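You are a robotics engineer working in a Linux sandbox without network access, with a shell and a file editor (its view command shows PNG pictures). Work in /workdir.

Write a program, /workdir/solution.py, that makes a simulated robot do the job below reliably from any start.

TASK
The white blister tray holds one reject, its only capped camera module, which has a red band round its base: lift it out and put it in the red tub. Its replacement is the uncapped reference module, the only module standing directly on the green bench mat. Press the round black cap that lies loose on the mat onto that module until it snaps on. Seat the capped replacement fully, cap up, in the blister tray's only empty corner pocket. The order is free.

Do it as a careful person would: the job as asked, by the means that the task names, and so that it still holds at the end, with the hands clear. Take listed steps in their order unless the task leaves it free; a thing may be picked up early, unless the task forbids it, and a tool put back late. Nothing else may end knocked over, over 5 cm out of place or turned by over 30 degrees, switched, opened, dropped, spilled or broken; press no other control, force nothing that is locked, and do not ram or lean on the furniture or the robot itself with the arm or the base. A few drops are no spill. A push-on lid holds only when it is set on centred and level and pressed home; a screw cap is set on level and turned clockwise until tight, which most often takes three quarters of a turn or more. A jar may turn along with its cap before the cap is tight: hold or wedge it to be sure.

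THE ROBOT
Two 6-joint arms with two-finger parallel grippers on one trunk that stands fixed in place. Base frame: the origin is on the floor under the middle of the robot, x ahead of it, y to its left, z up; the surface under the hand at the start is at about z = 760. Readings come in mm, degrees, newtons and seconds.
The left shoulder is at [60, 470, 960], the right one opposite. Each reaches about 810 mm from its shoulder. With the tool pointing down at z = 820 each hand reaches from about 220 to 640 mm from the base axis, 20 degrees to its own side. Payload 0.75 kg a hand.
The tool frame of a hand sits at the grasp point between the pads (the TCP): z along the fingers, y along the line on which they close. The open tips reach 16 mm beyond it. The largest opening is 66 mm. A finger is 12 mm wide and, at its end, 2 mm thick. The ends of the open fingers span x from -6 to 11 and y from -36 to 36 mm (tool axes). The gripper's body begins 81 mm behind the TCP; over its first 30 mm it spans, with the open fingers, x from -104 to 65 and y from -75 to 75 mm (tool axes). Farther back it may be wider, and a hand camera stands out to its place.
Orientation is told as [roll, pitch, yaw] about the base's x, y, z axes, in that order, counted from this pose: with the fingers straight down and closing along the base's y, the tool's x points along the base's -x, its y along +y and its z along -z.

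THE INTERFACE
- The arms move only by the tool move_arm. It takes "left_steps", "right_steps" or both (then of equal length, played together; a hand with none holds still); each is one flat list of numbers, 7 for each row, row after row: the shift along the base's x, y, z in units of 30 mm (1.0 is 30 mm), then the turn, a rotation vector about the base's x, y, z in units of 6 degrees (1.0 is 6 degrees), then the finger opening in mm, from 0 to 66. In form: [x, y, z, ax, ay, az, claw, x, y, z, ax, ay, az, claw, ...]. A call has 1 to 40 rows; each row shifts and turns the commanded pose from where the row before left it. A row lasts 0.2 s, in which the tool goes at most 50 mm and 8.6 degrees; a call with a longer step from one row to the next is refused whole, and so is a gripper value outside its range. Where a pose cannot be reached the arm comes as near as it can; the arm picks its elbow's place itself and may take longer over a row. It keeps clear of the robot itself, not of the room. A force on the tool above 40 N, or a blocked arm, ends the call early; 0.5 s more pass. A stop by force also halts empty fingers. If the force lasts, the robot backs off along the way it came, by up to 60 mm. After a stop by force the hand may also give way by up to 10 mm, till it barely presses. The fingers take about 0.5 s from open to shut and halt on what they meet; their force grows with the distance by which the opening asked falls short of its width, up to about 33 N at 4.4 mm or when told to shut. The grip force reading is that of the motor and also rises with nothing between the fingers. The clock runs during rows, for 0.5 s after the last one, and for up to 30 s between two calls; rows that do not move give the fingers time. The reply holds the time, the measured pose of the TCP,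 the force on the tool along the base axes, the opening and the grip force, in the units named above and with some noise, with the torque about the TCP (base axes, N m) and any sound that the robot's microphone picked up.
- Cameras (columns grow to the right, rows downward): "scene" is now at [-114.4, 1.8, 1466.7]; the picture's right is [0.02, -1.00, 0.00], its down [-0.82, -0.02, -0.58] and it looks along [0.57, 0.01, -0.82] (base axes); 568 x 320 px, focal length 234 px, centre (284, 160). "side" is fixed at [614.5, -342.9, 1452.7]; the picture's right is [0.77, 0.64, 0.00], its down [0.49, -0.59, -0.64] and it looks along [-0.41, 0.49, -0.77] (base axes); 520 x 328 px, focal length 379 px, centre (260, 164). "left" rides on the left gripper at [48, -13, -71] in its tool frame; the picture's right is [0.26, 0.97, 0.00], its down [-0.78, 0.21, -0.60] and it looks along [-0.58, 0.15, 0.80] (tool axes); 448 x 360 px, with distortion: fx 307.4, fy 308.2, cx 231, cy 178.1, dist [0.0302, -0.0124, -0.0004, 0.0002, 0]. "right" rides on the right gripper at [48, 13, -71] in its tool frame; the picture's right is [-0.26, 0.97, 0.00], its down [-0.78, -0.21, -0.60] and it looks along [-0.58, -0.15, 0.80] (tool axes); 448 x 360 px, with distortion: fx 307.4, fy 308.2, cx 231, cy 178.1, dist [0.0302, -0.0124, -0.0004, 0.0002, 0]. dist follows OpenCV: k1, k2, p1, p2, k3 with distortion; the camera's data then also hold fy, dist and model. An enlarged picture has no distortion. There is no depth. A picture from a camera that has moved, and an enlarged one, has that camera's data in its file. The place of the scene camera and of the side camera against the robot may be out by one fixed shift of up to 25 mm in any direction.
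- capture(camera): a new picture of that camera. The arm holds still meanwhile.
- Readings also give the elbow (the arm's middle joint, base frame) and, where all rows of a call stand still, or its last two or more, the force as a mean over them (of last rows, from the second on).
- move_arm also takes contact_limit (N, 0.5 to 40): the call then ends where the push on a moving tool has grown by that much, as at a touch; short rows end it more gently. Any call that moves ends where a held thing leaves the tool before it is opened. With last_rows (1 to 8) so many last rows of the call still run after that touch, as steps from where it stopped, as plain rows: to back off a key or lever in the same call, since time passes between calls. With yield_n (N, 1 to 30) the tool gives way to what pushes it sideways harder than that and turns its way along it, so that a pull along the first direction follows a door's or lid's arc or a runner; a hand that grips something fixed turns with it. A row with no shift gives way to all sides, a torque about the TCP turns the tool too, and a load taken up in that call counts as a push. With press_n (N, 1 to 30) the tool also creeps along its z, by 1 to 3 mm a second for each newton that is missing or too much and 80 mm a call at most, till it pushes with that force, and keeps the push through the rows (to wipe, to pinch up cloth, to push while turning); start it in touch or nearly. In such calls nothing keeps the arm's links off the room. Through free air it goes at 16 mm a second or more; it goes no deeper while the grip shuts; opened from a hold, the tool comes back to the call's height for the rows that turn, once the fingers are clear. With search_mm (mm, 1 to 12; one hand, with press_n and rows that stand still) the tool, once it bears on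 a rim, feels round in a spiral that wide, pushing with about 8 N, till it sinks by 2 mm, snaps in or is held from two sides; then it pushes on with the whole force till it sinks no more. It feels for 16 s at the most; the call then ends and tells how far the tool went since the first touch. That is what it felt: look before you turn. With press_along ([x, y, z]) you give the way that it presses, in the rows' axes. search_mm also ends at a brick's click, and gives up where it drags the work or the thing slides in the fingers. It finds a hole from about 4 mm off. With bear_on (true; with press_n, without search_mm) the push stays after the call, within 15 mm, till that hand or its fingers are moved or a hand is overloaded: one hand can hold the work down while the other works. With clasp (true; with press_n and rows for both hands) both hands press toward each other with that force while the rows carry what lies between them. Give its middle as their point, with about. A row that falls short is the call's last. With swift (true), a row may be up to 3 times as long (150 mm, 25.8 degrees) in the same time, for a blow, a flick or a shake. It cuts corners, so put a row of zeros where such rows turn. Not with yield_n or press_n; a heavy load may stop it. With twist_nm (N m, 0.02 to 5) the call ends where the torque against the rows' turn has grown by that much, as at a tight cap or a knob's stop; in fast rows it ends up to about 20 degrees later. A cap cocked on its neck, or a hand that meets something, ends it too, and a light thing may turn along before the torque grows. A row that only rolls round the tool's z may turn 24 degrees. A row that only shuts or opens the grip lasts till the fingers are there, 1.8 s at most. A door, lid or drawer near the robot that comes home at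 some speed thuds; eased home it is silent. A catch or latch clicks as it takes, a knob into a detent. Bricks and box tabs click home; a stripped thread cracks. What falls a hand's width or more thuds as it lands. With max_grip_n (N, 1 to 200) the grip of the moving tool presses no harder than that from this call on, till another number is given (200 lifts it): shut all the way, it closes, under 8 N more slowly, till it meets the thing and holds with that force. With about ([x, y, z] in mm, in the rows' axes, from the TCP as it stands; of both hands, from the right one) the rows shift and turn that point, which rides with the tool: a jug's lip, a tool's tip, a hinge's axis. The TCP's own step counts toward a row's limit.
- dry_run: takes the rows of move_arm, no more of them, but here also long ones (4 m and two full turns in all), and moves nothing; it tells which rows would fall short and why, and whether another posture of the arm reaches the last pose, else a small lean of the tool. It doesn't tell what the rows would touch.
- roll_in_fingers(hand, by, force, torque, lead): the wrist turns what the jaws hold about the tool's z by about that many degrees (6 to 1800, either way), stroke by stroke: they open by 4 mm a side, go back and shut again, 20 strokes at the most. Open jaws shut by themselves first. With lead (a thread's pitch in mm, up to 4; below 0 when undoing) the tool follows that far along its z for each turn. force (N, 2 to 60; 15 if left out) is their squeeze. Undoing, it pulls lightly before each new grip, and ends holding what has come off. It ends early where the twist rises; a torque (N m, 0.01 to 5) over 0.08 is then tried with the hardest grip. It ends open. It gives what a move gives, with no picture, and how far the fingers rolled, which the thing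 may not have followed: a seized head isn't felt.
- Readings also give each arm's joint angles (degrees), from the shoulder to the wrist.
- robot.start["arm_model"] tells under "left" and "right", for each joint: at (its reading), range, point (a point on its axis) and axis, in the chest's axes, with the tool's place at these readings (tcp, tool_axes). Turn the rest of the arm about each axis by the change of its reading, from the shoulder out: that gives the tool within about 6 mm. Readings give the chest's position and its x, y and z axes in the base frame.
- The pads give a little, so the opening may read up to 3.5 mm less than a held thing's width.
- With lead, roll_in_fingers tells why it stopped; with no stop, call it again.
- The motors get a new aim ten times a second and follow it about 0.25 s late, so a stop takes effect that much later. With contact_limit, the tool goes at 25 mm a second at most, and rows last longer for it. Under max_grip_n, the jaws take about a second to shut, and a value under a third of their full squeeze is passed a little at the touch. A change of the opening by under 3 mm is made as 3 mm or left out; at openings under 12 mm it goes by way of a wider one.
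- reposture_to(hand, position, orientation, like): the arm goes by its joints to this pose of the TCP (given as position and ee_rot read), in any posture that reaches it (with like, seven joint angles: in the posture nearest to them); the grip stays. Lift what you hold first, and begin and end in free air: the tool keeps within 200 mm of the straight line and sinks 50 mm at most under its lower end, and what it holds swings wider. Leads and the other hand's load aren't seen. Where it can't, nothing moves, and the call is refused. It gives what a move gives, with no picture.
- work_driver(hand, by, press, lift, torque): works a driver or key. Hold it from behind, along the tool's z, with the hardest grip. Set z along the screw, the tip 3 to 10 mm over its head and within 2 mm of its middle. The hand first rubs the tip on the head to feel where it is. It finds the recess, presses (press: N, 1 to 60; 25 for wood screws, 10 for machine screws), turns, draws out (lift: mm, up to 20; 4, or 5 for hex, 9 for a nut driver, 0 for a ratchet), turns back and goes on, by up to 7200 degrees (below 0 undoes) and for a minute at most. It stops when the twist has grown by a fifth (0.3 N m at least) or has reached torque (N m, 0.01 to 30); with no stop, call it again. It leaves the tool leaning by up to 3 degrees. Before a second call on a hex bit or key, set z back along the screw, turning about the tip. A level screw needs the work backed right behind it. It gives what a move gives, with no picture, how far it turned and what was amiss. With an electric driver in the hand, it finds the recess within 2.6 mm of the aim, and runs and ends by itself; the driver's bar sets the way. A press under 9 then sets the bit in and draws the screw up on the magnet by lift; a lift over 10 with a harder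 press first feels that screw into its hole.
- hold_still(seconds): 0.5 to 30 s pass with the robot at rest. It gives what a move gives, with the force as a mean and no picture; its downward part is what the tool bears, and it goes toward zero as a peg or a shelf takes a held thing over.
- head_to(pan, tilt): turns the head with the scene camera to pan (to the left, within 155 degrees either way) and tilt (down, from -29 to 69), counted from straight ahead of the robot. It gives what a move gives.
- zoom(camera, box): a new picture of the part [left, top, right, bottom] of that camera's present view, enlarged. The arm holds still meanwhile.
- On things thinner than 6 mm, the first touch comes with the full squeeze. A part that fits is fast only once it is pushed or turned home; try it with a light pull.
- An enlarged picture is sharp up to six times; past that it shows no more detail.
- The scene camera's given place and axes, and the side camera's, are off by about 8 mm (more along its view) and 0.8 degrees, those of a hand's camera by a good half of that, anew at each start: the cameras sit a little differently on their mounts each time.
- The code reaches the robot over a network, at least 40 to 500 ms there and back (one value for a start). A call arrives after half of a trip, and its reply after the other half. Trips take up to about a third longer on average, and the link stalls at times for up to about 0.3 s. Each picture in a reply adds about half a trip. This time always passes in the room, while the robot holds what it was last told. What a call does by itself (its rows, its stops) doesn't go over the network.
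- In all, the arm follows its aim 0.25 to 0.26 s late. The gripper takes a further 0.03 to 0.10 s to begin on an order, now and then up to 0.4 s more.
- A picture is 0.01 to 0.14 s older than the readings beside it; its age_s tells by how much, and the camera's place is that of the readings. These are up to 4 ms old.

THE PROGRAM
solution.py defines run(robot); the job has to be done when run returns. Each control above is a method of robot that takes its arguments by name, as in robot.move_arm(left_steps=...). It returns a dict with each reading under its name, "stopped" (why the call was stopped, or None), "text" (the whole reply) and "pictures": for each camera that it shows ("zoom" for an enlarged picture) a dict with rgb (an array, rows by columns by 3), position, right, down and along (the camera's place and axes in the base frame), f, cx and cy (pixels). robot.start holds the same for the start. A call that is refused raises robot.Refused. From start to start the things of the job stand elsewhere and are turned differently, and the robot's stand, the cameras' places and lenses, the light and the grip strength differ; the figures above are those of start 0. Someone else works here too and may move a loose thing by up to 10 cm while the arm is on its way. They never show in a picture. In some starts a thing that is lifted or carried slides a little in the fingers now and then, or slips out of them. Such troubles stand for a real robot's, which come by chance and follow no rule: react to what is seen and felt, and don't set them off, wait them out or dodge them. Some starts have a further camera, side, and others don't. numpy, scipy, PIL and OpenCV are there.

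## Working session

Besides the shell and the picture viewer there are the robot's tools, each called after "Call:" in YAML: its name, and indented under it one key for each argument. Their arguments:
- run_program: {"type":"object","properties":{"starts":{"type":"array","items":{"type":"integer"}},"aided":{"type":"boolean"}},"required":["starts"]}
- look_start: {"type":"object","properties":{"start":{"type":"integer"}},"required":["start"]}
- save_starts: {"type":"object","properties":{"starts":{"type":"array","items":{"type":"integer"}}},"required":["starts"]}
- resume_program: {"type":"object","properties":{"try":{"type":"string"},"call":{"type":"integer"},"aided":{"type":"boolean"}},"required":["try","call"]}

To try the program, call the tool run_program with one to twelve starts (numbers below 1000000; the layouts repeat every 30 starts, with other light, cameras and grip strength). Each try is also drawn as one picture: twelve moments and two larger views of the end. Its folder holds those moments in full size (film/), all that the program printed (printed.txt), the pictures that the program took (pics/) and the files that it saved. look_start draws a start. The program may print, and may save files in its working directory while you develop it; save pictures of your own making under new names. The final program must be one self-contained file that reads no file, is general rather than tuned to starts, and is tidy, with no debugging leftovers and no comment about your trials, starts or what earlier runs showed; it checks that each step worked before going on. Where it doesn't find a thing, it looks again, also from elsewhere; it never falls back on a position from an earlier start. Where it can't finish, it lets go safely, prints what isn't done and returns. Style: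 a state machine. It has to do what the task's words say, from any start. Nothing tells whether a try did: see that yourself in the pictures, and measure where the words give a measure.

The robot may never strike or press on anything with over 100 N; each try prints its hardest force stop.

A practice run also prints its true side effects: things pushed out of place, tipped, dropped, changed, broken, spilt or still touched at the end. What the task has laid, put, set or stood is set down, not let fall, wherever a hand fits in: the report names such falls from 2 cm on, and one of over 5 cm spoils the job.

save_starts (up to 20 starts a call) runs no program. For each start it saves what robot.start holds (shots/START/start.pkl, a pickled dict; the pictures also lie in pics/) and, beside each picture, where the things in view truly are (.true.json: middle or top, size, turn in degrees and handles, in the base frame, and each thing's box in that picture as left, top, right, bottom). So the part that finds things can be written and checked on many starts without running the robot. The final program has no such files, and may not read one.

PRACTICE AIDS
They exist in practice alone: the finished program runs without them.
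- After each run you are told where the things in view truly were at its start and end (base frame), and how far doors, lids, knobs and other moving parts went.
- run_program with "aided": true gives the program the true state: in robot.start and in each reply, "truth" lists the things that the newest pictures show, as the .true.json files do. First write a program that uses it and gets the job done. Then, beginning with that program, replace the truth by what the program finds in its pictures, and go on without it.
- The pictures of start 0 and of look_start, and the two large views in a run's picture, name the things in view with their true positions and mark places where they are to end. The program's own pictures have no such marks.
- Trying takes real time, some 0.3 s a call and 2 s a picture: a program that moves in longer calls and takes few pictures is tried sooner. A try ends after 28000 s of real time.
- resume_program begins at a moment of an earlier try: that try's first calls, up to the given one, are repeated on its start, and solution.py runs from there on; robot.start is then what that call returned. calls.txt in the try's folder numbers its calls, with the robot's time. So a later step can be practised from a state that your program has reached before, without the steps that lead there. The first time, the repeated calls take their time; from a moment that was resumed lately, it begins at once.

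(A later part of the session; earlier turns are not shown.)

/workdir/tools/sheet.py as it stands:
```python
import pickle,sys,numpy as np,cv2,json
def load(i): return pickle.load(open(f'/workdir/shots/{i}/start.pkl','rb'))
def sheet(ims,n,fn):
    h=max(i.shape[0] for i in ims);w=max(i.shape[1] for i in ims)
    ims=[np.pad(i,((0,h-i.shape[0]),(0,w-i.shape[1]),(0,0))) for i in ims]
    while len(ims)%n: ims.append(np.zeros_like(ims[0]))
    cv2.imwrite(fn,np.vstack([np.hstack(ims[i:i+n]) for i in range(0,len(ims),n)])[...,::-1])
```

```bash
cd /workdir; ls; ls src tools tmp runs; wc -l src/*; cat src/10_core.py
```

```text
pics
runs
shots
solution.py
src
start0
tmp
tools
runs:
002_start0
003_start0
004_start0
004_start3
005_start0
005_start2
005_start3
006_start0
007_start0
008_start0
009_start0

src:
10_core.py
20_arm.py
30_fit.py
40_models.py

tmp:
a.png
an.py
an2.py
b.png
c.png
capP.pkl
collect.py
expA.py
expB.py
expC.py
expD.py
g1.py
g2.py
g3.py
g4.py
g5.py
h1.py
h2.py
h3.py
h4.py
h5.py
h6.py
h7.py
h8.py
h9.py
i1.py
i2.py
i3.py
i4.py
i5.py
i6.py
modP.pkl
tray.pkl

tools:
base.py
build.py
dev.py
dsheet.py
kin.py
mont.py
sheet.py
  136 src/10_core.py
  164 src/20_arm.py
  157 src/30_fit.py
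   87 src/40_models.py
  544 total
import math

import cv2
import numpy as np
from scipy import ndimage
from scipy.spatial.transform import Rotation

# ---------------------------------------------------------------------------
# Geometry (mm, degrees, base frame)
# ---------------------------------------------------------------------------

UP = np.array([0.0, 0.0, 1.0])
BENCH_Z = 760.0
TOOL_DOWN = np.diag([-1.0, 1.0, -1.0])


def unit(v):
    return v / np.linalg.norm(v, axis=-1, keepdims=True)


def turn(rotvec):
    """Rotation matrix of a rotation vector in radians."""
    return cv2.Rodrigues(np.asarray(rotvec, float))[0]


def turn_between(first, second):
    """Rotation vector, in radians, that takes one orientation to another."""
    return Rotation.from_matrix(second @ first.T).as_rotvec()


def swing(a, b):
    """The least rotation that takes the direction a to the direction b."""
    axis = np.cross(a, b)
    size = np.linalg.norm(axis)
    return np.eye(3) if size < 1e-9 else turn(axis / size * math.atan2(size, a @ b))


def angle_between(a, b):
    return math.degrees(math.atan2(np.linalg.norm(np.cross(a, b)), a @ b))


def tool_pose(yaw, tilt):
    """Tool axes with a level closing line and the fingers leaning toward yaw."""
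    return Rotation.from_euler("ZY", [yaw, -tilt], degrees=True).as_matrix() @ TOOL_DOWN


def at_height(point, z):
    return np.array([point[0], point[1], z], float)


def flat_distance(a, b):
    return math.hypot(a[0] - b[0], a[1] - b[1])


class Pose:
    """Place and axes of a thing; its third axis points up."""

    def __init__(self, origin, axes=None):
        self.origin = np.array(origin, float)
        self.axes = np.eye(3) if axes is None else axes

    @property
    def up(self):
        return self.axes[:, 2]

    def to_world(self, points):
        return np.asarray(points, float) @ self.axes.T + self.origin

    def to_local(self, points):
        return (np.asarray(points, float) - self.origin) @ self.axes

    def carry(self, local):
        """The pose in the world of one that is given in this frame."""
        return Pose(self.to_world(local.origin), self.axes @ local.axes)

    def relative(self, pose):
        return Pose(self.to_local(pose.origin), self.axes.T @ pose.axes)

    def moved(self, shift):
        return Pose(self.origin + shift, self.axes)


class View:
    """A picture with its camera, free of lens distortion."""

    def __init__(self, picture):
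        self.position = np.array(picture["position"], float)
        u, _, v = np.linalg.svd(np.array([picture[k] for k in ("right", "down", "along")], float))
        self.axes = u @ v
        self.f, self.cx, self.cy = picture["f"], picture["cx"], picture["cy"]
        rgb = np.ascontiguousarray(picture["rgb"], np.uint8)
        self.height, self.width = rgb.shape[:2]
        if picture.get("dist") is not None:
            lens = np.array([[self.f, 0, self.cx], [0, picture.get("fy", self.f), self.cy], [0, 0, 1]])
            ideal = np.array([[self.f, 0, self.cx], [0, self.f, self.cy], [0, 0, 1]])
            grid = cv2.initUndistortRectifyMap(lens, np.array(picture["dist"], float), None, ideal,
                                               (self.width, self.height), cv2.CV_32FC1)
            rgb = cv2.remap(rgb, *grid, cv2.INTER_CUBIC, borderMode=cv2.BORDER_REPLICATE)
        self.rgb = rgb
        self.slopes = {}

    def blurred_slopes(self, sigma):
        """Slopes of brightness and greenness to the right and downward, scaled to the blur."""
        if sigma not in self.slopes:
            image = shades(self, sigma)
            self.slopes[sigma] = np.dstack([cv2.Sobel(image, -1, *way) for way in ((1, 0), (0, 1))]) * (sigma / 8)
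        return self.slopes[sigma]

    def depth(self, points):
        return (np.asarray(points, float) - self.position) @ self.axes[2]

    def project(self, points):
        local = (np.asarray(points, float) - self.position) @ self.axes.T
        return local[..., :2] / np.maximum(local[..., 2:], 1.0) * self.f + (self.cx, self.cy)

    def rays(self, pixels):
        xy = (np.asarray(pixels, float) - (self.cx, self.cy)) / self.f
        return np.concatenate([xy, np.ones_like(xy[..., :1])], -1) @ self.axes

    def on_plane(self, pixels, z):
        rays = self.rays(pixels)
        return self.position + rays * ((z - self.position[2]) / rays[..., 2:])

    def inside(self, pixels, margin=0):
        u, v = pixels[..., 0], pixels[..., 1]
        return (u >= margin) & (u <= self.width - 1 - margin) & (v >= margin) & (v <= self.height - 1 - margin)

    def box_round(self, point, radius):
        """Zoom box that holds a ball round the point."""
        u, v = self.project(point)
        half_h = min(max(radius * self.f / max(self.depth(point), 1.0), self.height / 12), self.height / 2)
        half_w = half_h * self.width / self.height
        u, v = np.clip(u, half_w, self.width - half_w), np.clip(v, half_h, self.height - half_h)
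        return [max(0, int(u - half_w)), max(0, int(v - half_h)),
                min(self.width, int(u + half_w)), min(self.height, int(v + half_h))]
```

```bash
cd /workdir; cat src/20_arm.py; cat tmp/expD.py
```

```text
# ---------------------------------------------------------------------------
# Arms
# ---------------------------------------------------------------------------

JOINTS = [0, 1, 3, 4, 5, 6]                                  # the six that move
DEAD_BAND = np.array([0.2, 1.15, 0.42, 0.2, 0.2, 0.2])       # degrees by which friction makes a joint trail
JOINT_NOISE = np.array([0.02, 0.03, 0.04, 0.06, 0.06, 0.08])  # degrees
STIFFNESS = np.array([2.4, 2.4, 2.4, 0.8, 0.8, 0.4])         # N m for each degree


class Kinematics:
    def __init__(self, model, chest):
        self.home = np.array(model["at"])[JOINTS]
        self.points = np.array(model["point"])[JOINTS] + chest
        self.axes = unit(np.array(model["axis"])[JOINTS])
        self.tcp = np.array(model["tcp"]) + chest
        u, _, v = np.linalg.svd(np.array(model["tool_axes"]).T)
        self.tool = u @ v
        self.shoulder = self.points[1]

    def forward(self, q):
        """Pose of the tool and its Jacobian at the joint angles q."""
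        rot, shift, axes, points = np.eye(3), np.zeros(3), [], []
        for axis, point, angle in zip(self.axes, self.points, np.radians(q - self.home)):
            axes.append(rot @ axis)
            points.append(rot @ point + shift)
            step = turn(axis * angle)
            shift = shift + rot @ (point - step @ point)
            rot = rot @ step
        tcp, axes = rot @ self.tcp + shift, np.array(axes)
        return Pose(tcp, rot @ self.tool), np.vstack([np.cross(axes, tcp - np.array(points)).T, axes.T])

    def inverse(self, goal, seed):
        """Joint angles near the seed for a pose, or None if it is out of reach."""
        q = np.array(seed, float)
        weight = np.array([1, 1, 1, 200, 200, 200.0])
        for _ in range(40):
            pose, jacobian = self.forward(q)
            miss = np.r_[goal.origin - pose.origin, turn_between(pose.axes, goal.axes)] * weight
            if np.abs(miss).max() < 0.005:
                return q
            jacobian = jacobian * weight[:, None]
            step = np.degrees(np.linalg.solve(jacobian.T @ jacobian + 4 * np.eye(6), jacobian.T @ miss))
            q += step * min(1.0, 20 / np.abs(step).max())
        return None


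class Slack:
    """Learns how far each joint's command has to lead it: a middle value plus or minus a dead band."""

    def __init__(self):
        self.value = np.c_[np.zeros(6), DEAD_BAND]
        self.doubt = np.array([np.diag([0.3 * band, 0.3 * band]) ** 2 for band in DEAD_BAND])

    def lead(self, sense):
        return self.value[:, 0] + sense * self.value[:, 1]

    def forget(self, middle, band):
        self.doubt += np.array([np.diag([middle * size, band * size]) ** 2 for size in DEAD_BAND])

    def learn(self, sense, shortfall):
        for joint in np.flatnonzero(sense):
            row, doubt = np.array([1.0, sense[joint]]), self.doubt[joint]
            gain = doubt @ row / (row @ doubt @ row + JOINT_NOISE[joint] ** 2)
            self.value[joint] += gain * shortfall[joint]
            self.doubt[joint] = doubt - np.outer(gain, row @ doubt)
        self.value[:, 1] = np.clip(self.value[:, 1], 0.25 * DEAD_BAND, 2.5 * DEAD_BAND)


class Arm:
    """One arm, moved so that its joints' friction is made up for."""

    def __init__(self, robot, side):
        self.robot, self.side = robot, side
        self.kin = Kinematics(robot.start["arm_model"][side], np.array(robot.start["chest position"]))
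        self.slack = Slack()
        self.opening = 66.0
        self.read(robot.start)
        self.command = self.q.copy()

    def read(self, reply):
        self.reply = reply
        turned = Rotation.from_euler("xyz", reply[self.side + "_ee_rot"], degrees=True).as_matrix()
        self.tool = Pose(reply[self.side + "_position"], turned @ TOOL_DOWN)
        self.width = reply[self.side + "_width"]
        self.force = np.array(reply.get(self.side + "_mean force", reply[self.side + "_force"]), float)
        angles = np.array(reply[self.side + "_joint angles"])[JOINTS]
        solved = self.kin.inverse(self.tool, angles)
        self.q = angles if solved is None else solved

    def play(self, commands, **options):
        """Sends joint commands as rows of move_arm."""
        pose, rows = self.kin.forward(self.command)[0], []
        for q in commands:
            following = self.kin.forward(q)[0]
            shift, spin = following.origin - pose.origin, np.degrees(turn_between(pose.axes, following.axes))
            parts = int(max(np.linalg.norm(shift) / 48, np.linalg.norm(spin) / 8.2)) + 1
            rows += [[*(shift / parts / 30), *(spin / parts / 6), self.opening]] * parts
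            pose = following
        self.command = commands[-1]
        for first in range(0, len(rows), 40):
            steps = [float(x) for row in rows[first:first + 40] for x in row]
            self.read(self.robot.move_arm(**{self.side + "_steps": steps}, **options))
            if self.reply["stopped"]:
                self.command = self.q + self.slack.lead(0)
                self.slack.forget(1.0, 0.0)
                raise Setback(f"the {self.side} arm was stopped: {self.reply['stopped']}")

    def path(self, poses, pace):
        """Joint angles along straight lines through the poses, easing in and out."""
        pose, q, path = self.tool, self.q, []
        for goal in poses:
            shift, spin = goal.origin - pose.origin, turn_between(pose.axes, goal.axes)
            count = int(max(np.linalg.norm(shift) / pace, np.degrees(np.linalg.norm(spin)) / 4.5)) + 1
            shares = np.arange(1, count + 1) / count
            if count > 2:
                shares = np.r_[0.4 / count, shares[:-1], 1 - 0.35 / count, 1 - 0.1 / count, 1.0]
            for share in shares:
                q = self.kin.inverse(Pose(pose.origin + shift * share, turn(spin * share) @ pose.axes), q)
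                if q is None:
                    raise Setback(f"the {self.side} arm cannot reach {np.round(goal.origin)}")
                path.append(q)
            pose = goal
        return path

    def drive(self, path, free=True):
        """Leads the joints along a path and then lets them rest in the middle of their dead band."""
        start = anchor = self.q
        sense, commands = np.zeros(6), []
        for q in path:
            moving = np.abs(q - anchor) > JOINT_NOISE / 2
            sense, anchor = np.where(moving, np.sign(q - anchor), sense), np.where(moving, q, anchor)
            commands.append(q + self.slack.lead(sense))
        self.play(commands + [commands[-1]] * 2 + [path[-1] + self.slack.lead(0)] * 2)
        if free:
            travel = min(1.0, np.abs(path[-1] - start).max() / 30)
            stuck = (np.abs(self.q - start) < JOINT_NOISE) & (np.abs(path[-1] - start) > 1.5 * JOINT_NOISE)
            self.slack.forget(0.04 + 0.3 * travel, 0.03 + 0.15 * travel)
            self.slack.learn(sense, path[-1] - self.q + stuck * sense * 0.1 * DEAD_BAND)

    def go(self, *poses, within=3.0, pace=22.0):
        """Moves through the poses, and corrects until the last is reached within so many mm."""
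        goal = poses[-1]
        self.drive(self.path(poses, pace))
        for _ in range(8):
            miss, skew = goal.origin - self.tool.origin, np.linalg.norm(turn_between(self.tool.axes, goal.axes))
            if np.linalg.norm(miss) < within and math.degrees(skew) < 0.4 + within / 2:
                break
            if np.linalg.norm(miss) > 30:
                raise Setback(f"the {self.side} arm fell short of {np.round(goal.origin)}")
            if math.degrees(skew) < 0.4 + within / 2:
                step = np.degrees(np.linalg.solve(self.kin.forward(self.q)[1][:3, :3], miss))
                self.drive([self.q + np.r_[step, 0, 0, 0]])
            else:
                self.drive(self.path([goal], pace))

    def set_opening(self, opening, **options):
        self.opening = float(opening)
        self.play([self.command] * 3, **options)


class Setback(Exception):
    """A step went wrong; the job is looked over again."""
def az(arm,P): return math.degrees(math.atan2(P[1]-arm.kin.shoulder[1],P[0]-arm.kin.shoulder[0]))
def run(robot):
    np.set_printoptions(precision=2,suppress=True,linewidth=200,sign=' ',floatmode='fixed')
    L=Arm(robot,'left')
    v=View(robot.start['pictures']['left']);mount=Pose(v.position,v.axes.T).relative(L.tool)
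    def precise():
        v=View(robot.capture(camera='left')['pictures']['left']);t=Pose(v.position,v.axes.T).carry(mount);return L.kin.inverse(t,L.q),t
    P=np.array([480,210,850.]);R=tool_pose(az(L,P),20)
    path=L.path([Pose(P,R)],22);L.play(path+[path[-1]]*2)
    L.play([L.command-[0,.55,.3,0,0,0]]*2)
    last=[precise()]
    def show(tag):
        q,t=precise();print(tag.ljust(5),'dq',q-last[0][0],'dp',t.origin-last[0][1].origin,'dr',np.degrees(turn_between(last[0][1].axes,t.axes)),L.force.round(0));last[0]=q,t
    def raw(tag,sh,rot):
        L.read(robot.move_arm(left_steps=[float(x) for x in [*(np.array(sh)/30),*(np.array(rot)/6),66,0,0,0,0,0,0,66,0,0,0,0,0,0,66]]));show(tag)
    for k in range(18): raw('roll',[0,0,0],R[:,2]*.08)
    for k in range(14): raw('x',[.3,0,0],[0,0,0])
    for k in range(8): raw('xx',[2*(-1)**(k+1),0,0],[0,0,0])
    for k in range(18):
        J=L.kin.forward(L.q)[1][:,4]*math.radians(.08);raw('pitch',J[:3],np.degrees(J[3:]))
```

```bash
cd /workdir; cat src/30_fit.py; cat src/40_models.py; cat tools/dev.py
```

```text
# ---------------------------------------------------------------------------
# Fitting edge models to pictures
# ---------------------------------------------------------------------------

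BRIGHTER, DARKER, GREENER, ANY = (1.0, 0.0), (-1.0, 0.0), (0.0, 1.0), (0.0, 0.0)


class Edges:
    """Edge points of a model, each with the change that the picture shows along `across`."""

    def __init__(self, points, along, across, change=ANY):
        self.points = np.asarray(points, float).reshape(-1, 3)
        self.along = np.broadcast_to(along, self.points.shape).astype(float)
        self.across = np.broadcast_to(across, self.points.shape).astype(float)
        self.change = np.broadcast_to(change, (len(self.points), 2)).astype(float)

    def __getitem__(self, keep):
        return Edges(self.points[keep], self.along[keep], self.across[keep], self.change[keep])

    @staticmethod
    def join(parts):
        return Edges(*(np.concatenate([getattr(p, k) for p in parts]) for k in ("points", "along", "across", "change")))

    @staticmethod
    def line(start, end, across, change, spacing):
        start, end = np.array(start, float), np.array(end, float)
        count = max(2, int(np.linalg.norm(end - start) / spacing) + 1)
        return Edges(np.linspace(start, end, count), unit(end - start), across, change)

    @staticmethod
    def ring(radius, z, change, count=72):
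        angles = (np.arange(count) + 0.5) * 2 * math.pi / count
        out = np.c_[np.cos(angles), np.sin(angles), np.zeros(count)]
        return Edges(out * radius + UP * z, np.cross(UP, out), out, change)

    def arc(self, eye, least=-1.0, most=1.0):
        """The points that face the eye by so much: 1 is right toward it, -1 right away."""
        facing = (unit((eye - self.points) * (1, 1, 0)) * self.across).sum(1)
        return self[(facing >= least) & (facing <= most)]

    def seen_from(self, eye, solids):
        """Drops the points that lie behind solids, given as upright cylinders (radius, low, high)."""
        seen = np.ones(len(self.points), bool)
        slope = (eye - self.points) / np.maximum(eye[2] - self.points[:, 2:], 1e-3)
        for radius, low, high in solids:
            rise = np.linspace(low, high, 12) - self.points[:, 2:]
            x, y = (self.points[:, k:k + 1] + slope[:, k:k + 1] * rise for k in (0, 1))
            seen &= ~((rise > 0.2) & (np.hypot(x, y) < radius)).any(1)
        return self[seen]


def sample(image, pixels):
    flat = pixels.reshape(-1, 2).astype(np.float32)
    grid = np.pad(flat, ((0, -len(flat) % 1024), (0, 0))).reshape(-1, 1024, 2)
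    values = cv2.remap(image, grid, None, cv2.INTER_LINEAR, borderMode=cv2.BORDER_REPLICATE)
    return values.reshape(-1, *image.shape[2:])[:len(flat)].reshape(*pixels.shape[:-1], *image.shape[2:])


def smooth(image, sigma):
    return cv2.GaussianBlur(image.astype(np.float32), (0, 0), sigma)


def shades(view, sigma=0.7):
    """Brightness and greenness of a picture."""
    rgb = view.rgb.astype(np.float32)
    return np.dstack([smooth(rgb.mean(2), sigma), smooth(2 * (rgb[..., 1] - rgb[..., 0]), max(sigma, 1.1))])


def trace(view, pose, edges):
    """The edge points within the picture, their pixels and the picture's directions across them."""
    points = pose.to_world(edges.points)
    pixels = view.project(points)
    along = unit(view.project(points + 0.05 * edges.along @ pose.axes.T) - pixels + 1e-12)
    normals = np.c_[along[:, 1], -along[:, 0]]
    across = view.project(points + 0.05 * edges.across @ pose.axes.T) - pixels
    normals *= np.where((normals * across).sum(1) < 0, -1, 1)[:, None]
    keep = view.inside(pixels, 3) & (view.depth(points) > 20)
    return edges[keep], pixels[keep], normals[keep]


def response(slope, change):
    """How well slopes (points, places, shades) show the change expected at each point."""
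    signed = (slope * change[:, None]).sum(-1)
    return np.where(change.any(1)[:, None], signed, 0.7 * np.linalg.norm(slope, axis=-1))


def search_edges(view, edges, pose, shifts, sigma, full):
    """Scores, from 0 to 1, for the pose moved by each of the shifts. An edge counts in full
    from the slope `full` on, in a picture blurred by sigma."""
    image = view.blurred_slopes(sigma)
    edges, _, normals = trace(view, pose, edges)
    if len(normals) < 12:
        return np.zeros(len(shifts))
    points, scores = pose.to_world(edges.points), []
    for part in np.array_split(shifts, len(shifts) * len(points) // 300000 + 1):
        pixels = view.project(points[:, None] + part[None])
        slopes = sample(image, pixels)
        across = slopes[..., :2] * normals[:, None, :1] + slopes[..., 2:] * normals[:, None, 1:]
        along = slopes[..., :2] * normals[:, None, 1:] - slopes[..., 2:] * normals[:, None, :1]
        value = response(across, edges.change) - 0.5 * np.abs(response(along, edges.change))
        scores.append((value / (np.abs(value) + full) * view.inside(pixels)).mean(0))
    return np.concatenate(scores)


def shifts_in_view(view, point, across, along, step, depth_step):
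    """A grid of shifts across and along the line of sight to a point."""
    sight = unit(point - view.position)
    first = unit(np.cross(sight, view.axes[1]))
    a, b = (np.arange(-int(r / s), int(r / s) + 1) * s for r, s in ((across, step), (along, depth_step)))
    return np.stack(np.meshgrid(a, a, b), -1).reshape(-1, 3) @ np.array([first, np.cross(sight, first), sight])


def fit_edges(view, model, pose, reaches, shift_sd, turn_sd, floor=2.5, prior=None):
    """Refines a pose so that model(pose), a set of Edges, lies on the picture's edges.

    Each pass searches `reach` mm to either side. The pose is held near the prior by the standard
    deviations in mm and, about its own axes, in degrees. Returns the pose and the share of edge
    points that found their edge."""
    image, prior, share = shades(view), prior or pose, 0.0
    stiffness = 1 / np.r_[np.broadcast_to(shift_sd, 3), np.radians(np.broadcast_to(turn_sd, 3))]
    for reach in reaches:
        edges, pixels, normals = trace(view, pose, model(pose))
        if len(pixels) < 12:
            return pose, 0.0
        scale = view.f / view.depth(pose.to_world(edges.points))
        span = np.clip(reach * scale, 1.5, 40)
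        offsets = np.arange(-int(2 * span.max()) - 1, int(2 * span.max()) + 2) / 2
        spots = pixels[:, None] + normals[:, None] * offsets[None, :, None]
        aside, ahead = np.c_[-normals[:, 1], normals[:, 0]][:, None], 0.75 * normals[:, None]
        slope = response(sum(sample(image, spots + k * aside + ahead) - sample(image, spots + k * aside - ahead)
                             for k in (-1.2, 0, 1.2)) / 4.5, edges.change)
        peak = np.zeros_like(slope, bool)
        peak[:, 1:-1] = (slope[:, 1:-1] >= slope[:, :-2]) & (slope[:, 1:-1] > slope[:, 2:]) & (slope[:, 1:-1] > floor)
        near = np.abs(offsets) / span[:, None]
        merit = np.where(peak & (near <= 1), np.sqrt(np.maximum(slope, 0)) * np.exp(-near ** 2), 0)
        best, found = np.clip(merit.argmax(1), 1, len(offsets) - 2), merit.max(1) > 0
        low, mid, high = (slope[np.arange(len(best)), best + k] for k in (-1, 0, 1))
        bend = np.minimum(low - 2 * mid + high, -1e-6)
        targets = pixels + normals * (offsets[best] + np.clip(0.25 * (low - high) / bend, -0.25, 0.25))[:, None]
        trust = found * np.clip(mid / (3 * floor), 0, 1)
        for _ in range(4):
            points = pose.to_world(edges.points)
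            now = view.project(points)
            miss = ((targets - now) * normals).sum(1)
            outward = (normals * (now - (view.cx, view.cy))).sum(1)[:, None]
            pull = (normals @ view.axes[:2] * view.f - outward * view.axes[2]) / view.depth(points)[:, None]
            frame = np.kron(np.eye(2), pose.axes)
            jacobian = np.c_[pull, np.cross(points - pose.origin, pull)] @ frame
            weight = trust / (1 + (miss / np.maximum(0.4 * span, 0.6)) ** 2) ** 2
            drift = np.r_[prior.origin - pose.origin, turn_between(pose.axes, prior.axes)] @ frame
            step = np.linalg.solve(jacobian.T @ (jacobian * weight[:, None]) + np.diag(stiffness ** 2),
                                   jacobian.T @ (weight * miss) + stiffness ** 2 * drift)
            pose = Pose(pose.origin + pose.axes @ step[:3], pose.axes @ turn(step[3:]))
        share = float(np.mean(found & (np.abs(miss) < np.maximum(1.0, 0.15 * scale))))
    return pose, share


# ---------------------------------------------------------------------------
# Shapes of the fingers, the cap, the module and the tray
# ---------------------------------------------------------------------------

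TIP = np.array([2.85, 0.0, 16.0])     # the middle between the fingertips, in tool axes
CAP_RADIUS, CAP_HEIGHT = 11.875, 11.25
MODULE_RADIUS, MODULE_HEIGHT = 12.6, 20.0
CAP_SEAT = 12.0               # height of a seated cap's lower rim above the module's foot
PITCH, ROWS, COLUMNS, TRAY_BORDER, POCKET_RIM = 33.75, 8, 6, 21.9, 14.83
TRAY_HEIGHT = 11.0

MODULE_SOLIDS = [(11.6, 7.6, 10.3), (10.0, 10.3, 19.6)]


def finger_edges(opening):
    """Outline of both fingertips, in tool axes, as the hand's camera sees it."""
    parts = []
    for side in (-1, 1):
        near, far = (TIP + (x, side * opening / 2, 0) for x in (5.08, -5.08))
        outer = near + (0, side * 1.37, 0)
        out_way, in_way = np.array([0.189, side * 0.443, -1]), np.array([-0.351, side * 0.096, -1])
        parts += [Edges.line(near - (0.8, 0, 0), far + (0.8, 0, 0), UP, ANY, 0.4),
                  Edges.line(outer + out_way, outer + 24 * out_way, (0, side, 0), ANY, 0.8),
                  Edges.line(far + in_way, far + 28 * in_way, (-1, 0, 0), ANY, 1.0)]
    return Edges.join(parts)


def cap_edges(eye):
    ring = Edges.ring
    return Edges.join([
        ring(7.16, CAP_HEIGHT, BRIGHTER).arc(eye, most=0), ring(6.14, 11.15, DARKER).arc(eye, 0.3),
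        ring(9.84, 11.05, DARKER).arc(eye, 0.3), ring(9.84, 11.05, ANY).arc(eye, most=0.3),
        ring(10.67, 7.93, BRIGHTER).arc(eye, 0.1),
        ring(CAP_RADIUS, 7.43, DARKER).arc(eye, 0.3), ring(CAP_RADIUS, 7.43, ANY).arc(eye, -0.2, 0.3)])


def module_edges(eye):
    """The light band round the reference module's base, with its bright upper rim."""
    ring = Edges.ring
    return Edges.join([ring(12.6, 0.34, DARKER).arc(eye, 0.2), ring(12.33, 7.64, BRIGHTER, 96),
                       ring(12.65, 7.64, DARKER, 96).arc(eye, most=0.25)]).seen_from(eye, MODULE_SOLIDS)


def seen_by(view, shape):
    """The model that fit_edges takes, for a shape whose edges depend on the eye's place."""
    return lambda pose: shape(pose.to_local(view.position))


def pocket_centre(row, column):
    return np.array([(row - (ROWS - 1) / 2) * PITCH, (column - (COLUMNS - 1) / 2) * PITCH, 0.0])


def tray_edges():
    """The tray's outline and the rims of its pockets, from the middle of its top."""
    x, y, _ = pocket_centre(ROWS - 1, COLUMNS - 1) + TRAY_BORDER
    outline, rims = [], []
    for side in (-1, 1):
        outline += [Edges.line((side * x, 5 - y, 0), (side * x, y - 5, 0), (side, 0, 0), DARKER, 2),
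                    Edges.line((5 - x, side * y, 0), (x - 5, side * y, 0), (0, side, 0), DARKER, 2)]
        for row, column in np.ndindex(ROWS, COLUMNS):
            for out, along in np.eye(3)[[[0, 1], [1, 0]]]:
                middle = pocket_centre(row, column) + side * POCKET_RIM * out
                rims.append(Edges.line(middle - 6 * along, middle + 6 * along, side * out, BRIGHTER, 2.9))
    return Edges.join(outline), Edges.join(outline + rims)


TRAY_OUTLINE, TRAY_EDGES = tray_edges()


def fit_round_thing(view, shape, guess, across, along, tilt_sd=1.2):
    """Pose and share of found edges of a cap or module within `across` and `along` mm of a guess."""
    model, scale = seen_by(view, shape), view.f / view.depth(guess.origin)
    shifts = shifts_in_view(view, guess.origin, across, along, 0.45, 2.5)
    scores = search_edges(view, model(guess)[::2], guess, shifts, max(0.8, round(0.2 * scale, 1)), 4.0)
    return fit_edges(view, model, guess.moved(shifts[scores.argmax()]), (0.6, 0.6, 0.5, 0.4, 0.3, 0.3), 10.0, tilt_sd)


def fit_fingers(view, tool, opening):
    """Where the fingers truly are as the camera sees them, and the share of their outline found."""
    edges = finger_edges(opening)
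    shifts = shifts_in_view(view, tool.to_world(TIP), 14, 22, 0.8, 2.0)
    scores = search_edges(view, edges[::2], tool, shifts, 1.2, 3.0)
    fits = [fit_edges(view, lambda pose: edges, tool.moved(shifts[k]), (1.2, 0.8, 0.5, 0.5), 10.0, 0.15)
            for k in np.argsort(-scores)[:3]]
    return max(fits, key=lambda fit: fit[1])
import sys,pickle,json,glob,os
for f in sorted(glob.glob('/workdir/src/*.py')): exec(compile(open(f).read(),f,'exec'))
np.set_printoptions(precision=2,suppress=True,linewidth=200)
sys.path.insert(0,'/workdir/tools')
from sheet import sheet
def draw(view,pose,edges,sc=2,im=None,col=(255,255,0),gain=1):
    if im is None: im=cv2.resize(np.clip(255*(view.rgb/255.)**(1/gain),0,255).astype(np.uint8),None,fx=sc,fy=sc,interpolation=cv2.INTER_CUBIC)
    if edges is None: return im
    for u,v in view.project(pose.to_world(edges.points)):
        if abs(u)<3000 and abs(v)<3000: cv2.circle(im,(int(round(((u+.5)*sc-.5)*8)),int(round(((v+.5)*sc-.5)*8))),6,col,-1,cv2.LINE_AA,3)
    return im
def label(im,t): cv2.putText(im,t,(3,14),0,.5,(0,255,255),1);return im
def filepic(fn):
    p=json.load(open(fn[:-4]+'.json'));p['rgb']=cv2.imread(fn)[...,::-1].copy();return p
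def rectify(view,pose,x0,x1,y0,y1,res,z=0):
    X,Y=np.meshgrid(np.arange(x0,x1,res),np.arange(y0,y1,res),indexing='ij')
    return sample(view.rgb,view.project(pose.to_world(np.stack([X,Y,np.full_like(X,z)],-1))))
```

View /workdir/start0/pics/000_scene.png

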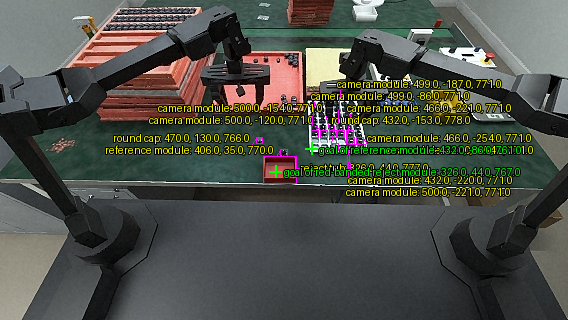

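```bash
cd /workdir; cat tools/build.py tools/sheet.py tools/dsheet.py; ls shots/0 shots/0/pics; cat shots/0/pics/000_scene.true.json | head -c 3000; echo; cat tmp/collect.py
```

```text
import sys,glob
parts=sorted(glob.glob('/workdir/src/*.py'))+sys.argv[1:]
open('/workdir/solution.py','w').write(''.join(open(f).read() if i==0 else '\n\n'+open(f).read().lstrip('\n') for i,f in enumerate(parts)))
import pickle,sys,numpy as np,cv2,json
def load(i): return pickle.load(open(f'/workdir/shots/{i}/start.pkl','rb'))
def sheet(ims,n,fn):
    h=max(i.shape[0] for i in ims);w=max(i.shape[1] for i in ims)
    ims=[np.pad(i,((0,h-i.shape[0]),(0,w-i.shape[1]),(0,0))) for i in ims]
    while len(ims)%n: ims.append(np.zeros_like(ims[0]))
    cv2.imwrite(fn,np.vstack([np.hstack(ims[i:i+n]) for i in range(0,len(ims),n)])[...,::-1])
import sys,pickle,re;sys.path.insert(0,'/workdir/tools')
from sheet import *
ims=[]
for run in sys.argv[4:]:
    m,T,data=pickle.load(open(run+'/data.pkl','rb'))
    for i,d in enumerate(data):
        if re.search(sys.argv[3],d['tag']):
            im=d['pic']['rgb'].copy();cv2.putText(im,f"{i} {d['tag']}",(3,12),0,.45,(255,255,0),1);ims.append(im)
sheet(ims,int(sys.argv[2]),sys.argv[1])
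shots/0:
pics
start.pkl

shots/0/pics:
000_left.json
000_left.png
000_left.true.json
000_right.json
000_right.png
000_right.true.json
000_scene.json
000_scene.png
000_scene.true.json
000_side.json
000_side.png
000_side.true.json
{"time_s": 0.0, "things": [{"name": "red-banded reject module", "centre": [432.0, -153.0, 771.0], "size": [25.0, 25.0, 20.0], "yaw": -90.0, "tilt": 0, "foot_top_z": [761.0, 781.0]}, {"name": "reject tub", "centre": [326.0, 44.0, 777.0], "size": [90.0, 110.0, 35.0], "yaw": -179.0, "tilt": 0, "foot_top_z": [760.0, 795.0], "box": [263, 156, 296, 183]}, {"name": "reference module", "centre": [406.0, 35.0, 770.0], "size": [25.0, 25.0, 20.0], "yaw": -52.0, "tilt": 0, "foot_top_z": [760.0, 780.0], "box": [280, 149, 287, 156]}, {"name": "fourth end pocket", "top": [432.0, -86.0, 761.0], "size": [28.0, 28.0], "yaw": 90.0}, {"name": "round cap", "centre": [432.0, -153.0, 778.0], "size": [24.0, 24.0, 11.0], "yaw": -90.0, "tilt": 0, "foot_top_z": [773.0, 784.0], "box": [331, 143, 338, 150]}, {"name": "camera module", "centre": [432.0, -220.0, 771.0], "size": [25.0, 25.0, 20.0], "yaw": 90.0, "tilt": 0, "foot_top_z": [761.0, 781.0], "box": [348, 144, 355, 151]}, {"name": "camera module", "centre": [431.0, -254.0, 771.0], "size": [25.0, 25.0, 20.0], "yaw": 89.0, "tilt": 0, "foot_top_z": [761.0, 781.0], "box": [357, 144, 365, 151]}, {"name": "camera module", "centre": [466.0, -221.0, 771.0], "size": [25.0, 25.0, 20.0], "yaw": 88.0, "tilt": 0, "foot_top_z": [761.0, 781.0], "box": [347, 137, 354, 144]}, {"name": "camera module", "centre": [500.0, -120.0, 771.0], "size": [25.0, 25.0, 20.0], "yaw": 90.0, "tilt": 0, "foot_top_z": [761.0, 781.0], "box": [320, 130, 327, 137]}, {"name": "camera module", "centre": [500.0, -154.0, 771.0], "size": [25.0, 25.0, 20.0], "yaw":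 88.0, "tilt": 0, "foot_top_z": [761.0, 781.0], "box": [329, 130, 336, 137]}, {"name": "camera module", "centre": [499.0, -86.0, 771.0], "size": [25.0, 25.0, 20.0], "yaw": 91.0, "tilt": 0, "foot_top_z": [761.0, 781.0], "box": [311, 130, 318, 137]}, {"name": "camera module", "centre": [499.0, -187.0, 771.0], "size": [25.0, 25.0, 20.0], "yaw": 98.0, "tilt": 0, "foot_top_z": [761.0, 781.0], "box": [337, 130, 344, 137]}, {"name": "camera module", "centre": [466.0, -254.0, 771.0], "size": [25.0, 25.0, 20.0], "yaw": 85.0, "tilt": 0, "foot_top_z": [761.0, 781.0], "box": [356, 137, 363, 144]}, {"name": "camera module", "centre": [500.0, -221.0, 771.0], "size": [25.0, 25.0, 20.0], "yaw": 93.0, "tilt": 0, "foot_top_z": [761.0, 781.0], "box": [346, 130, 353, 137]}, {"name": "round cap", "centre": [470.0, 130.0, 766.0], "size": [24.0, 24.0, 11.0], "yaw": -90.0, "tilt": 0, "foot_top_z": [760.0, 771.0], "box": [256, 137, 262, 143]}, {"name": "camera module", "centre": [533.0, -154.0, 771.0], "size": [25.0, 25.0, 20.0], "yaw": 95.0, "tilt": 0, "foot_top_z": [761.0, 781.0]}]}
import pickle
def az(arm,P): return math.degrees(math.atan2(P[1]-arm.kin.shoulder[1],P[0]-arm.kin.shoulder[0]))
def run(robot):
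    import time
    L=Arm(robot,'left');Rr=Arm(robot,'right');data=[];T={}
    def note(rep):
        tr=rep.get('truth') or []
        if isinstance(tr,dict): tr=tr['things']
        for t in tr:
            n=t['name'];c=t.get('centre',t.get('top'))
            if n=='round cap' and c[2]>770: continue
            if n!='camera module': T[n]=np.array(c)
    def keep(tag,rep,cam,arm=None):
        note(rep)
        data.append(dict(tag=tag,pic=rep['pictures'][cam],r={k:v for k,v in rep.items() if k not in('pictures',)}))
        return View(rep['pictures'][cam])
    def shot(tag,cam,P=None,rad=24):
        v=keep(tag,robot.capture(camera=cam),cam)
        if P is not None: keep(tag+'_z',robot.zoom(camera=cam,box=v.box_round(P,rad)),'zoom')
        return v
    note(robot.start)
    L.go([270,380,980],tool_pose(-25,0));Rr.go([270,-380,980],tool_pose(25,0))
    robot.head_to(pan=0,tilt=52)
    v=shot('scene','scene')
    for y in (-170,40,250): keep('scene_z',robot.zoom(camera='scene',box=v.box_round([430,y,760],150)),'zoom')
    keep('scene_all',robot.zoom(camera='scene',box=v.box_round([440,30,760],230)),'zoom')
    for n in ('round cap','reference module','red-banded reject module'):
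        keep('scene_'+n,robot.zoom(camera='scene',box=v.box_round(T[n],40)),'zoom')
    def tilt_for(arm,P):
        d=flat_distance(P,arm.kin.shoulder);return float(np.interp(d,[440,560,660,700],[12,20,30,35]))
    for arm,names in ((Rr,['red-banded reject module','fourth end pocket']),(L,['round cap','reference module'])):
        for i,n in enumerate(names):
            P=T[n].copy();P[2]=770;R=tool_pose(az(arm,P),tilt_for(arm,P))
            if flat_distance(P,arm.kin.shoulder)>680: continue
            back=-R[:,2]*[1,1,0]
            if i==0:
                arm.go(at_height(P+back*130,900),R);shot(n+'_far',arm.side)
            else: arm.go(at_height(arm.position,860),arm.axes)
            arm.go(at_height(P+back*80,850),R,1.0);print(n,(arm.position-at_height(P+back*80,850)).round(1))
            shot(n+'_80',arm.side,P,40)
            arm.set_opening(44)
            for h in (50,38):
                goal=P-R[:,2]*h
                t=time.time();arm.follow([(goal,R)],pace=12);e=[(arm.position-goal).round(1)]
                for k in range(2): arm.follow([(goal,R)],pace=12);e.append((arm.position-goal).round(1))
                print(n,h,e,np.degrees(turn_between(R,arm.axes)).round(1))
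                shot(f'{n}_{h}',arm.side,P,26)
            arm.set_opening(66)
        # fingers over the bright tray
        arm.go(at_height(arm.position,880),arm.axes)
        P=T['round cap']+[0,0,0] if arm is L else T['fourth end pocket']+[0,-60,0]
        arm.go(at_height(P,900),tool_pose(0 if arm is L else 20,18))
        for w in (66,44,24,0):
            arm.set_opening(w);v=shot(f'fingers_{w}',arm.side)
            for s in ((1,-1) if w>30 else (0,)):
                keep(f'fingers_{w}_z',robot.zoom(camera=arm.side,box=v.box_round(arm.position+arm.axes@[0,s*w/2,8],20)),'zoom')
        arm.set_opening(66)
        arm.go([270,380*(1 if arm is L else -1),980],tool_pose(-25*(1 if arm is L else -1),0))
    pickle.dump((robot.start['arm_model'],T,data),open('data.pkl','wb'))
```

```bash
cd /workdir; python3 - <<'E'
import pickle
m,T,data=pickle.load(open('runs/005_start0/data.pkl','rb'))
print([(i,d['tag']) for i,d in enumerate(data)])
print(m['left'])
E
python3 tools/dsheet.py tmp/a.png 4 '(_80$|_38$|_38_z|_far)' runs/005_start0; python3 tools/dsheet.py tmp/b.png 2 '(scene_all|scene_z)' runs/005_start0
```

```text
[(0, 'scene'), (1, 'scene_z'), (2, 'scene_z'), (3, 'scene_z'), (4, 'scene_all'), (5, 'scene_round cap'), (6, 'scene_reference module'), (7, 'scene_red-banded reject module'), (8, 'red-banded reject module_far'), (9, 'red-banded reject module_80'), (10, 'red-banded reject module_80_z'), (11, 'red-banded reject module_50'), (12, 'red-banded reject module_50_z'), (13, 'red-banded reject module_38'), (14, 'red-banded reject module_38_z'), (15, 'fourth end pocket_80'), (16, 'fourth end pocket_80_z'), (17, 'fourth end pocket_50'), (18, 'fourth end pocket_50_z'), (19, 'fourth end pocket_38'), (20, 'fourth end pocket_38_z'), (21, 'fingers_66'), (22, 'fingers_66_z'),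 (23, 'fingers_66_z'), (24, 'fingers_44'), (25, 'fingers_44_z'), (26, 'fingers_44_z'), (27, 'fingers_24'), (28, 'fingers_24_z'), (29, 'fingers_0'), (30, 'fingers_0_z'), (31, 'round cap_far'), (32, 'round cap_80'), (33, 'round cap_80_z'), (34, 'round cap_50'), (35, 'round cap_50_z'), (36, 'round cap_38'), (37, 'round cap_38_z'), (38, 'reference module_80'), (39, 'reference module_80_z'), (40, 'reference module_50'), (41, 'reference module_50_z'), (42, 'reference module_38'), (43, 'reference module_38_z'), (44, 'fingers_66'), (45, 'fingers_66_z'), (46, 'fingers_66_z'), (47, 'fingers_44'), (48, 'fingers_44_z'), (49, 'fingers_44_z'), (50, 'fingers_24'), (51, 'fingers_24_z'), (52, 'fingers_0'), (53, 'fingers_0_z')]
{'at': [51.69, 16.33, 0.0, 68.9, 0.14, 95.58, 51.6], 'range': [[-175.0, 175.0], [-104.0, 70.0], [0.0, 0.0], [2.0, 178.0], [-175.0, 175.0], [-105.0, 126.0], [-175.0, 175.0]], 'point': [[60.0, 470.0, -48.0], [60.0, 470.0, 0.0], [60.0, 470.0, 0.0], [147.7, 359.0, 271.2], [271.3, 202.6, 287.8], [333.0, 124.4, 296.1], [331.9, 125.4, 191.4]], 'axis': [[0.0, 0.0, -1.0], [0.7847, 0.6199, 0.0], [0.0, 0.0, 0.0], [0.7847, 0.6199, 0.0], [-0.6177, 0.782, -0.0832], [0.7848, 0.6197, -0.0024], [0.0107, -0.0096, 0.9999]], 'slides': [False, False, False, False, False, False, False], 'tcp': [331.0, 126.3, 96.4], 'tool_axes': [[-1.0, 0.001, 0.0099], [0.0011, 1.0, 0.0096], [-0.0099, 0.0096, -0.9999]]}
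```

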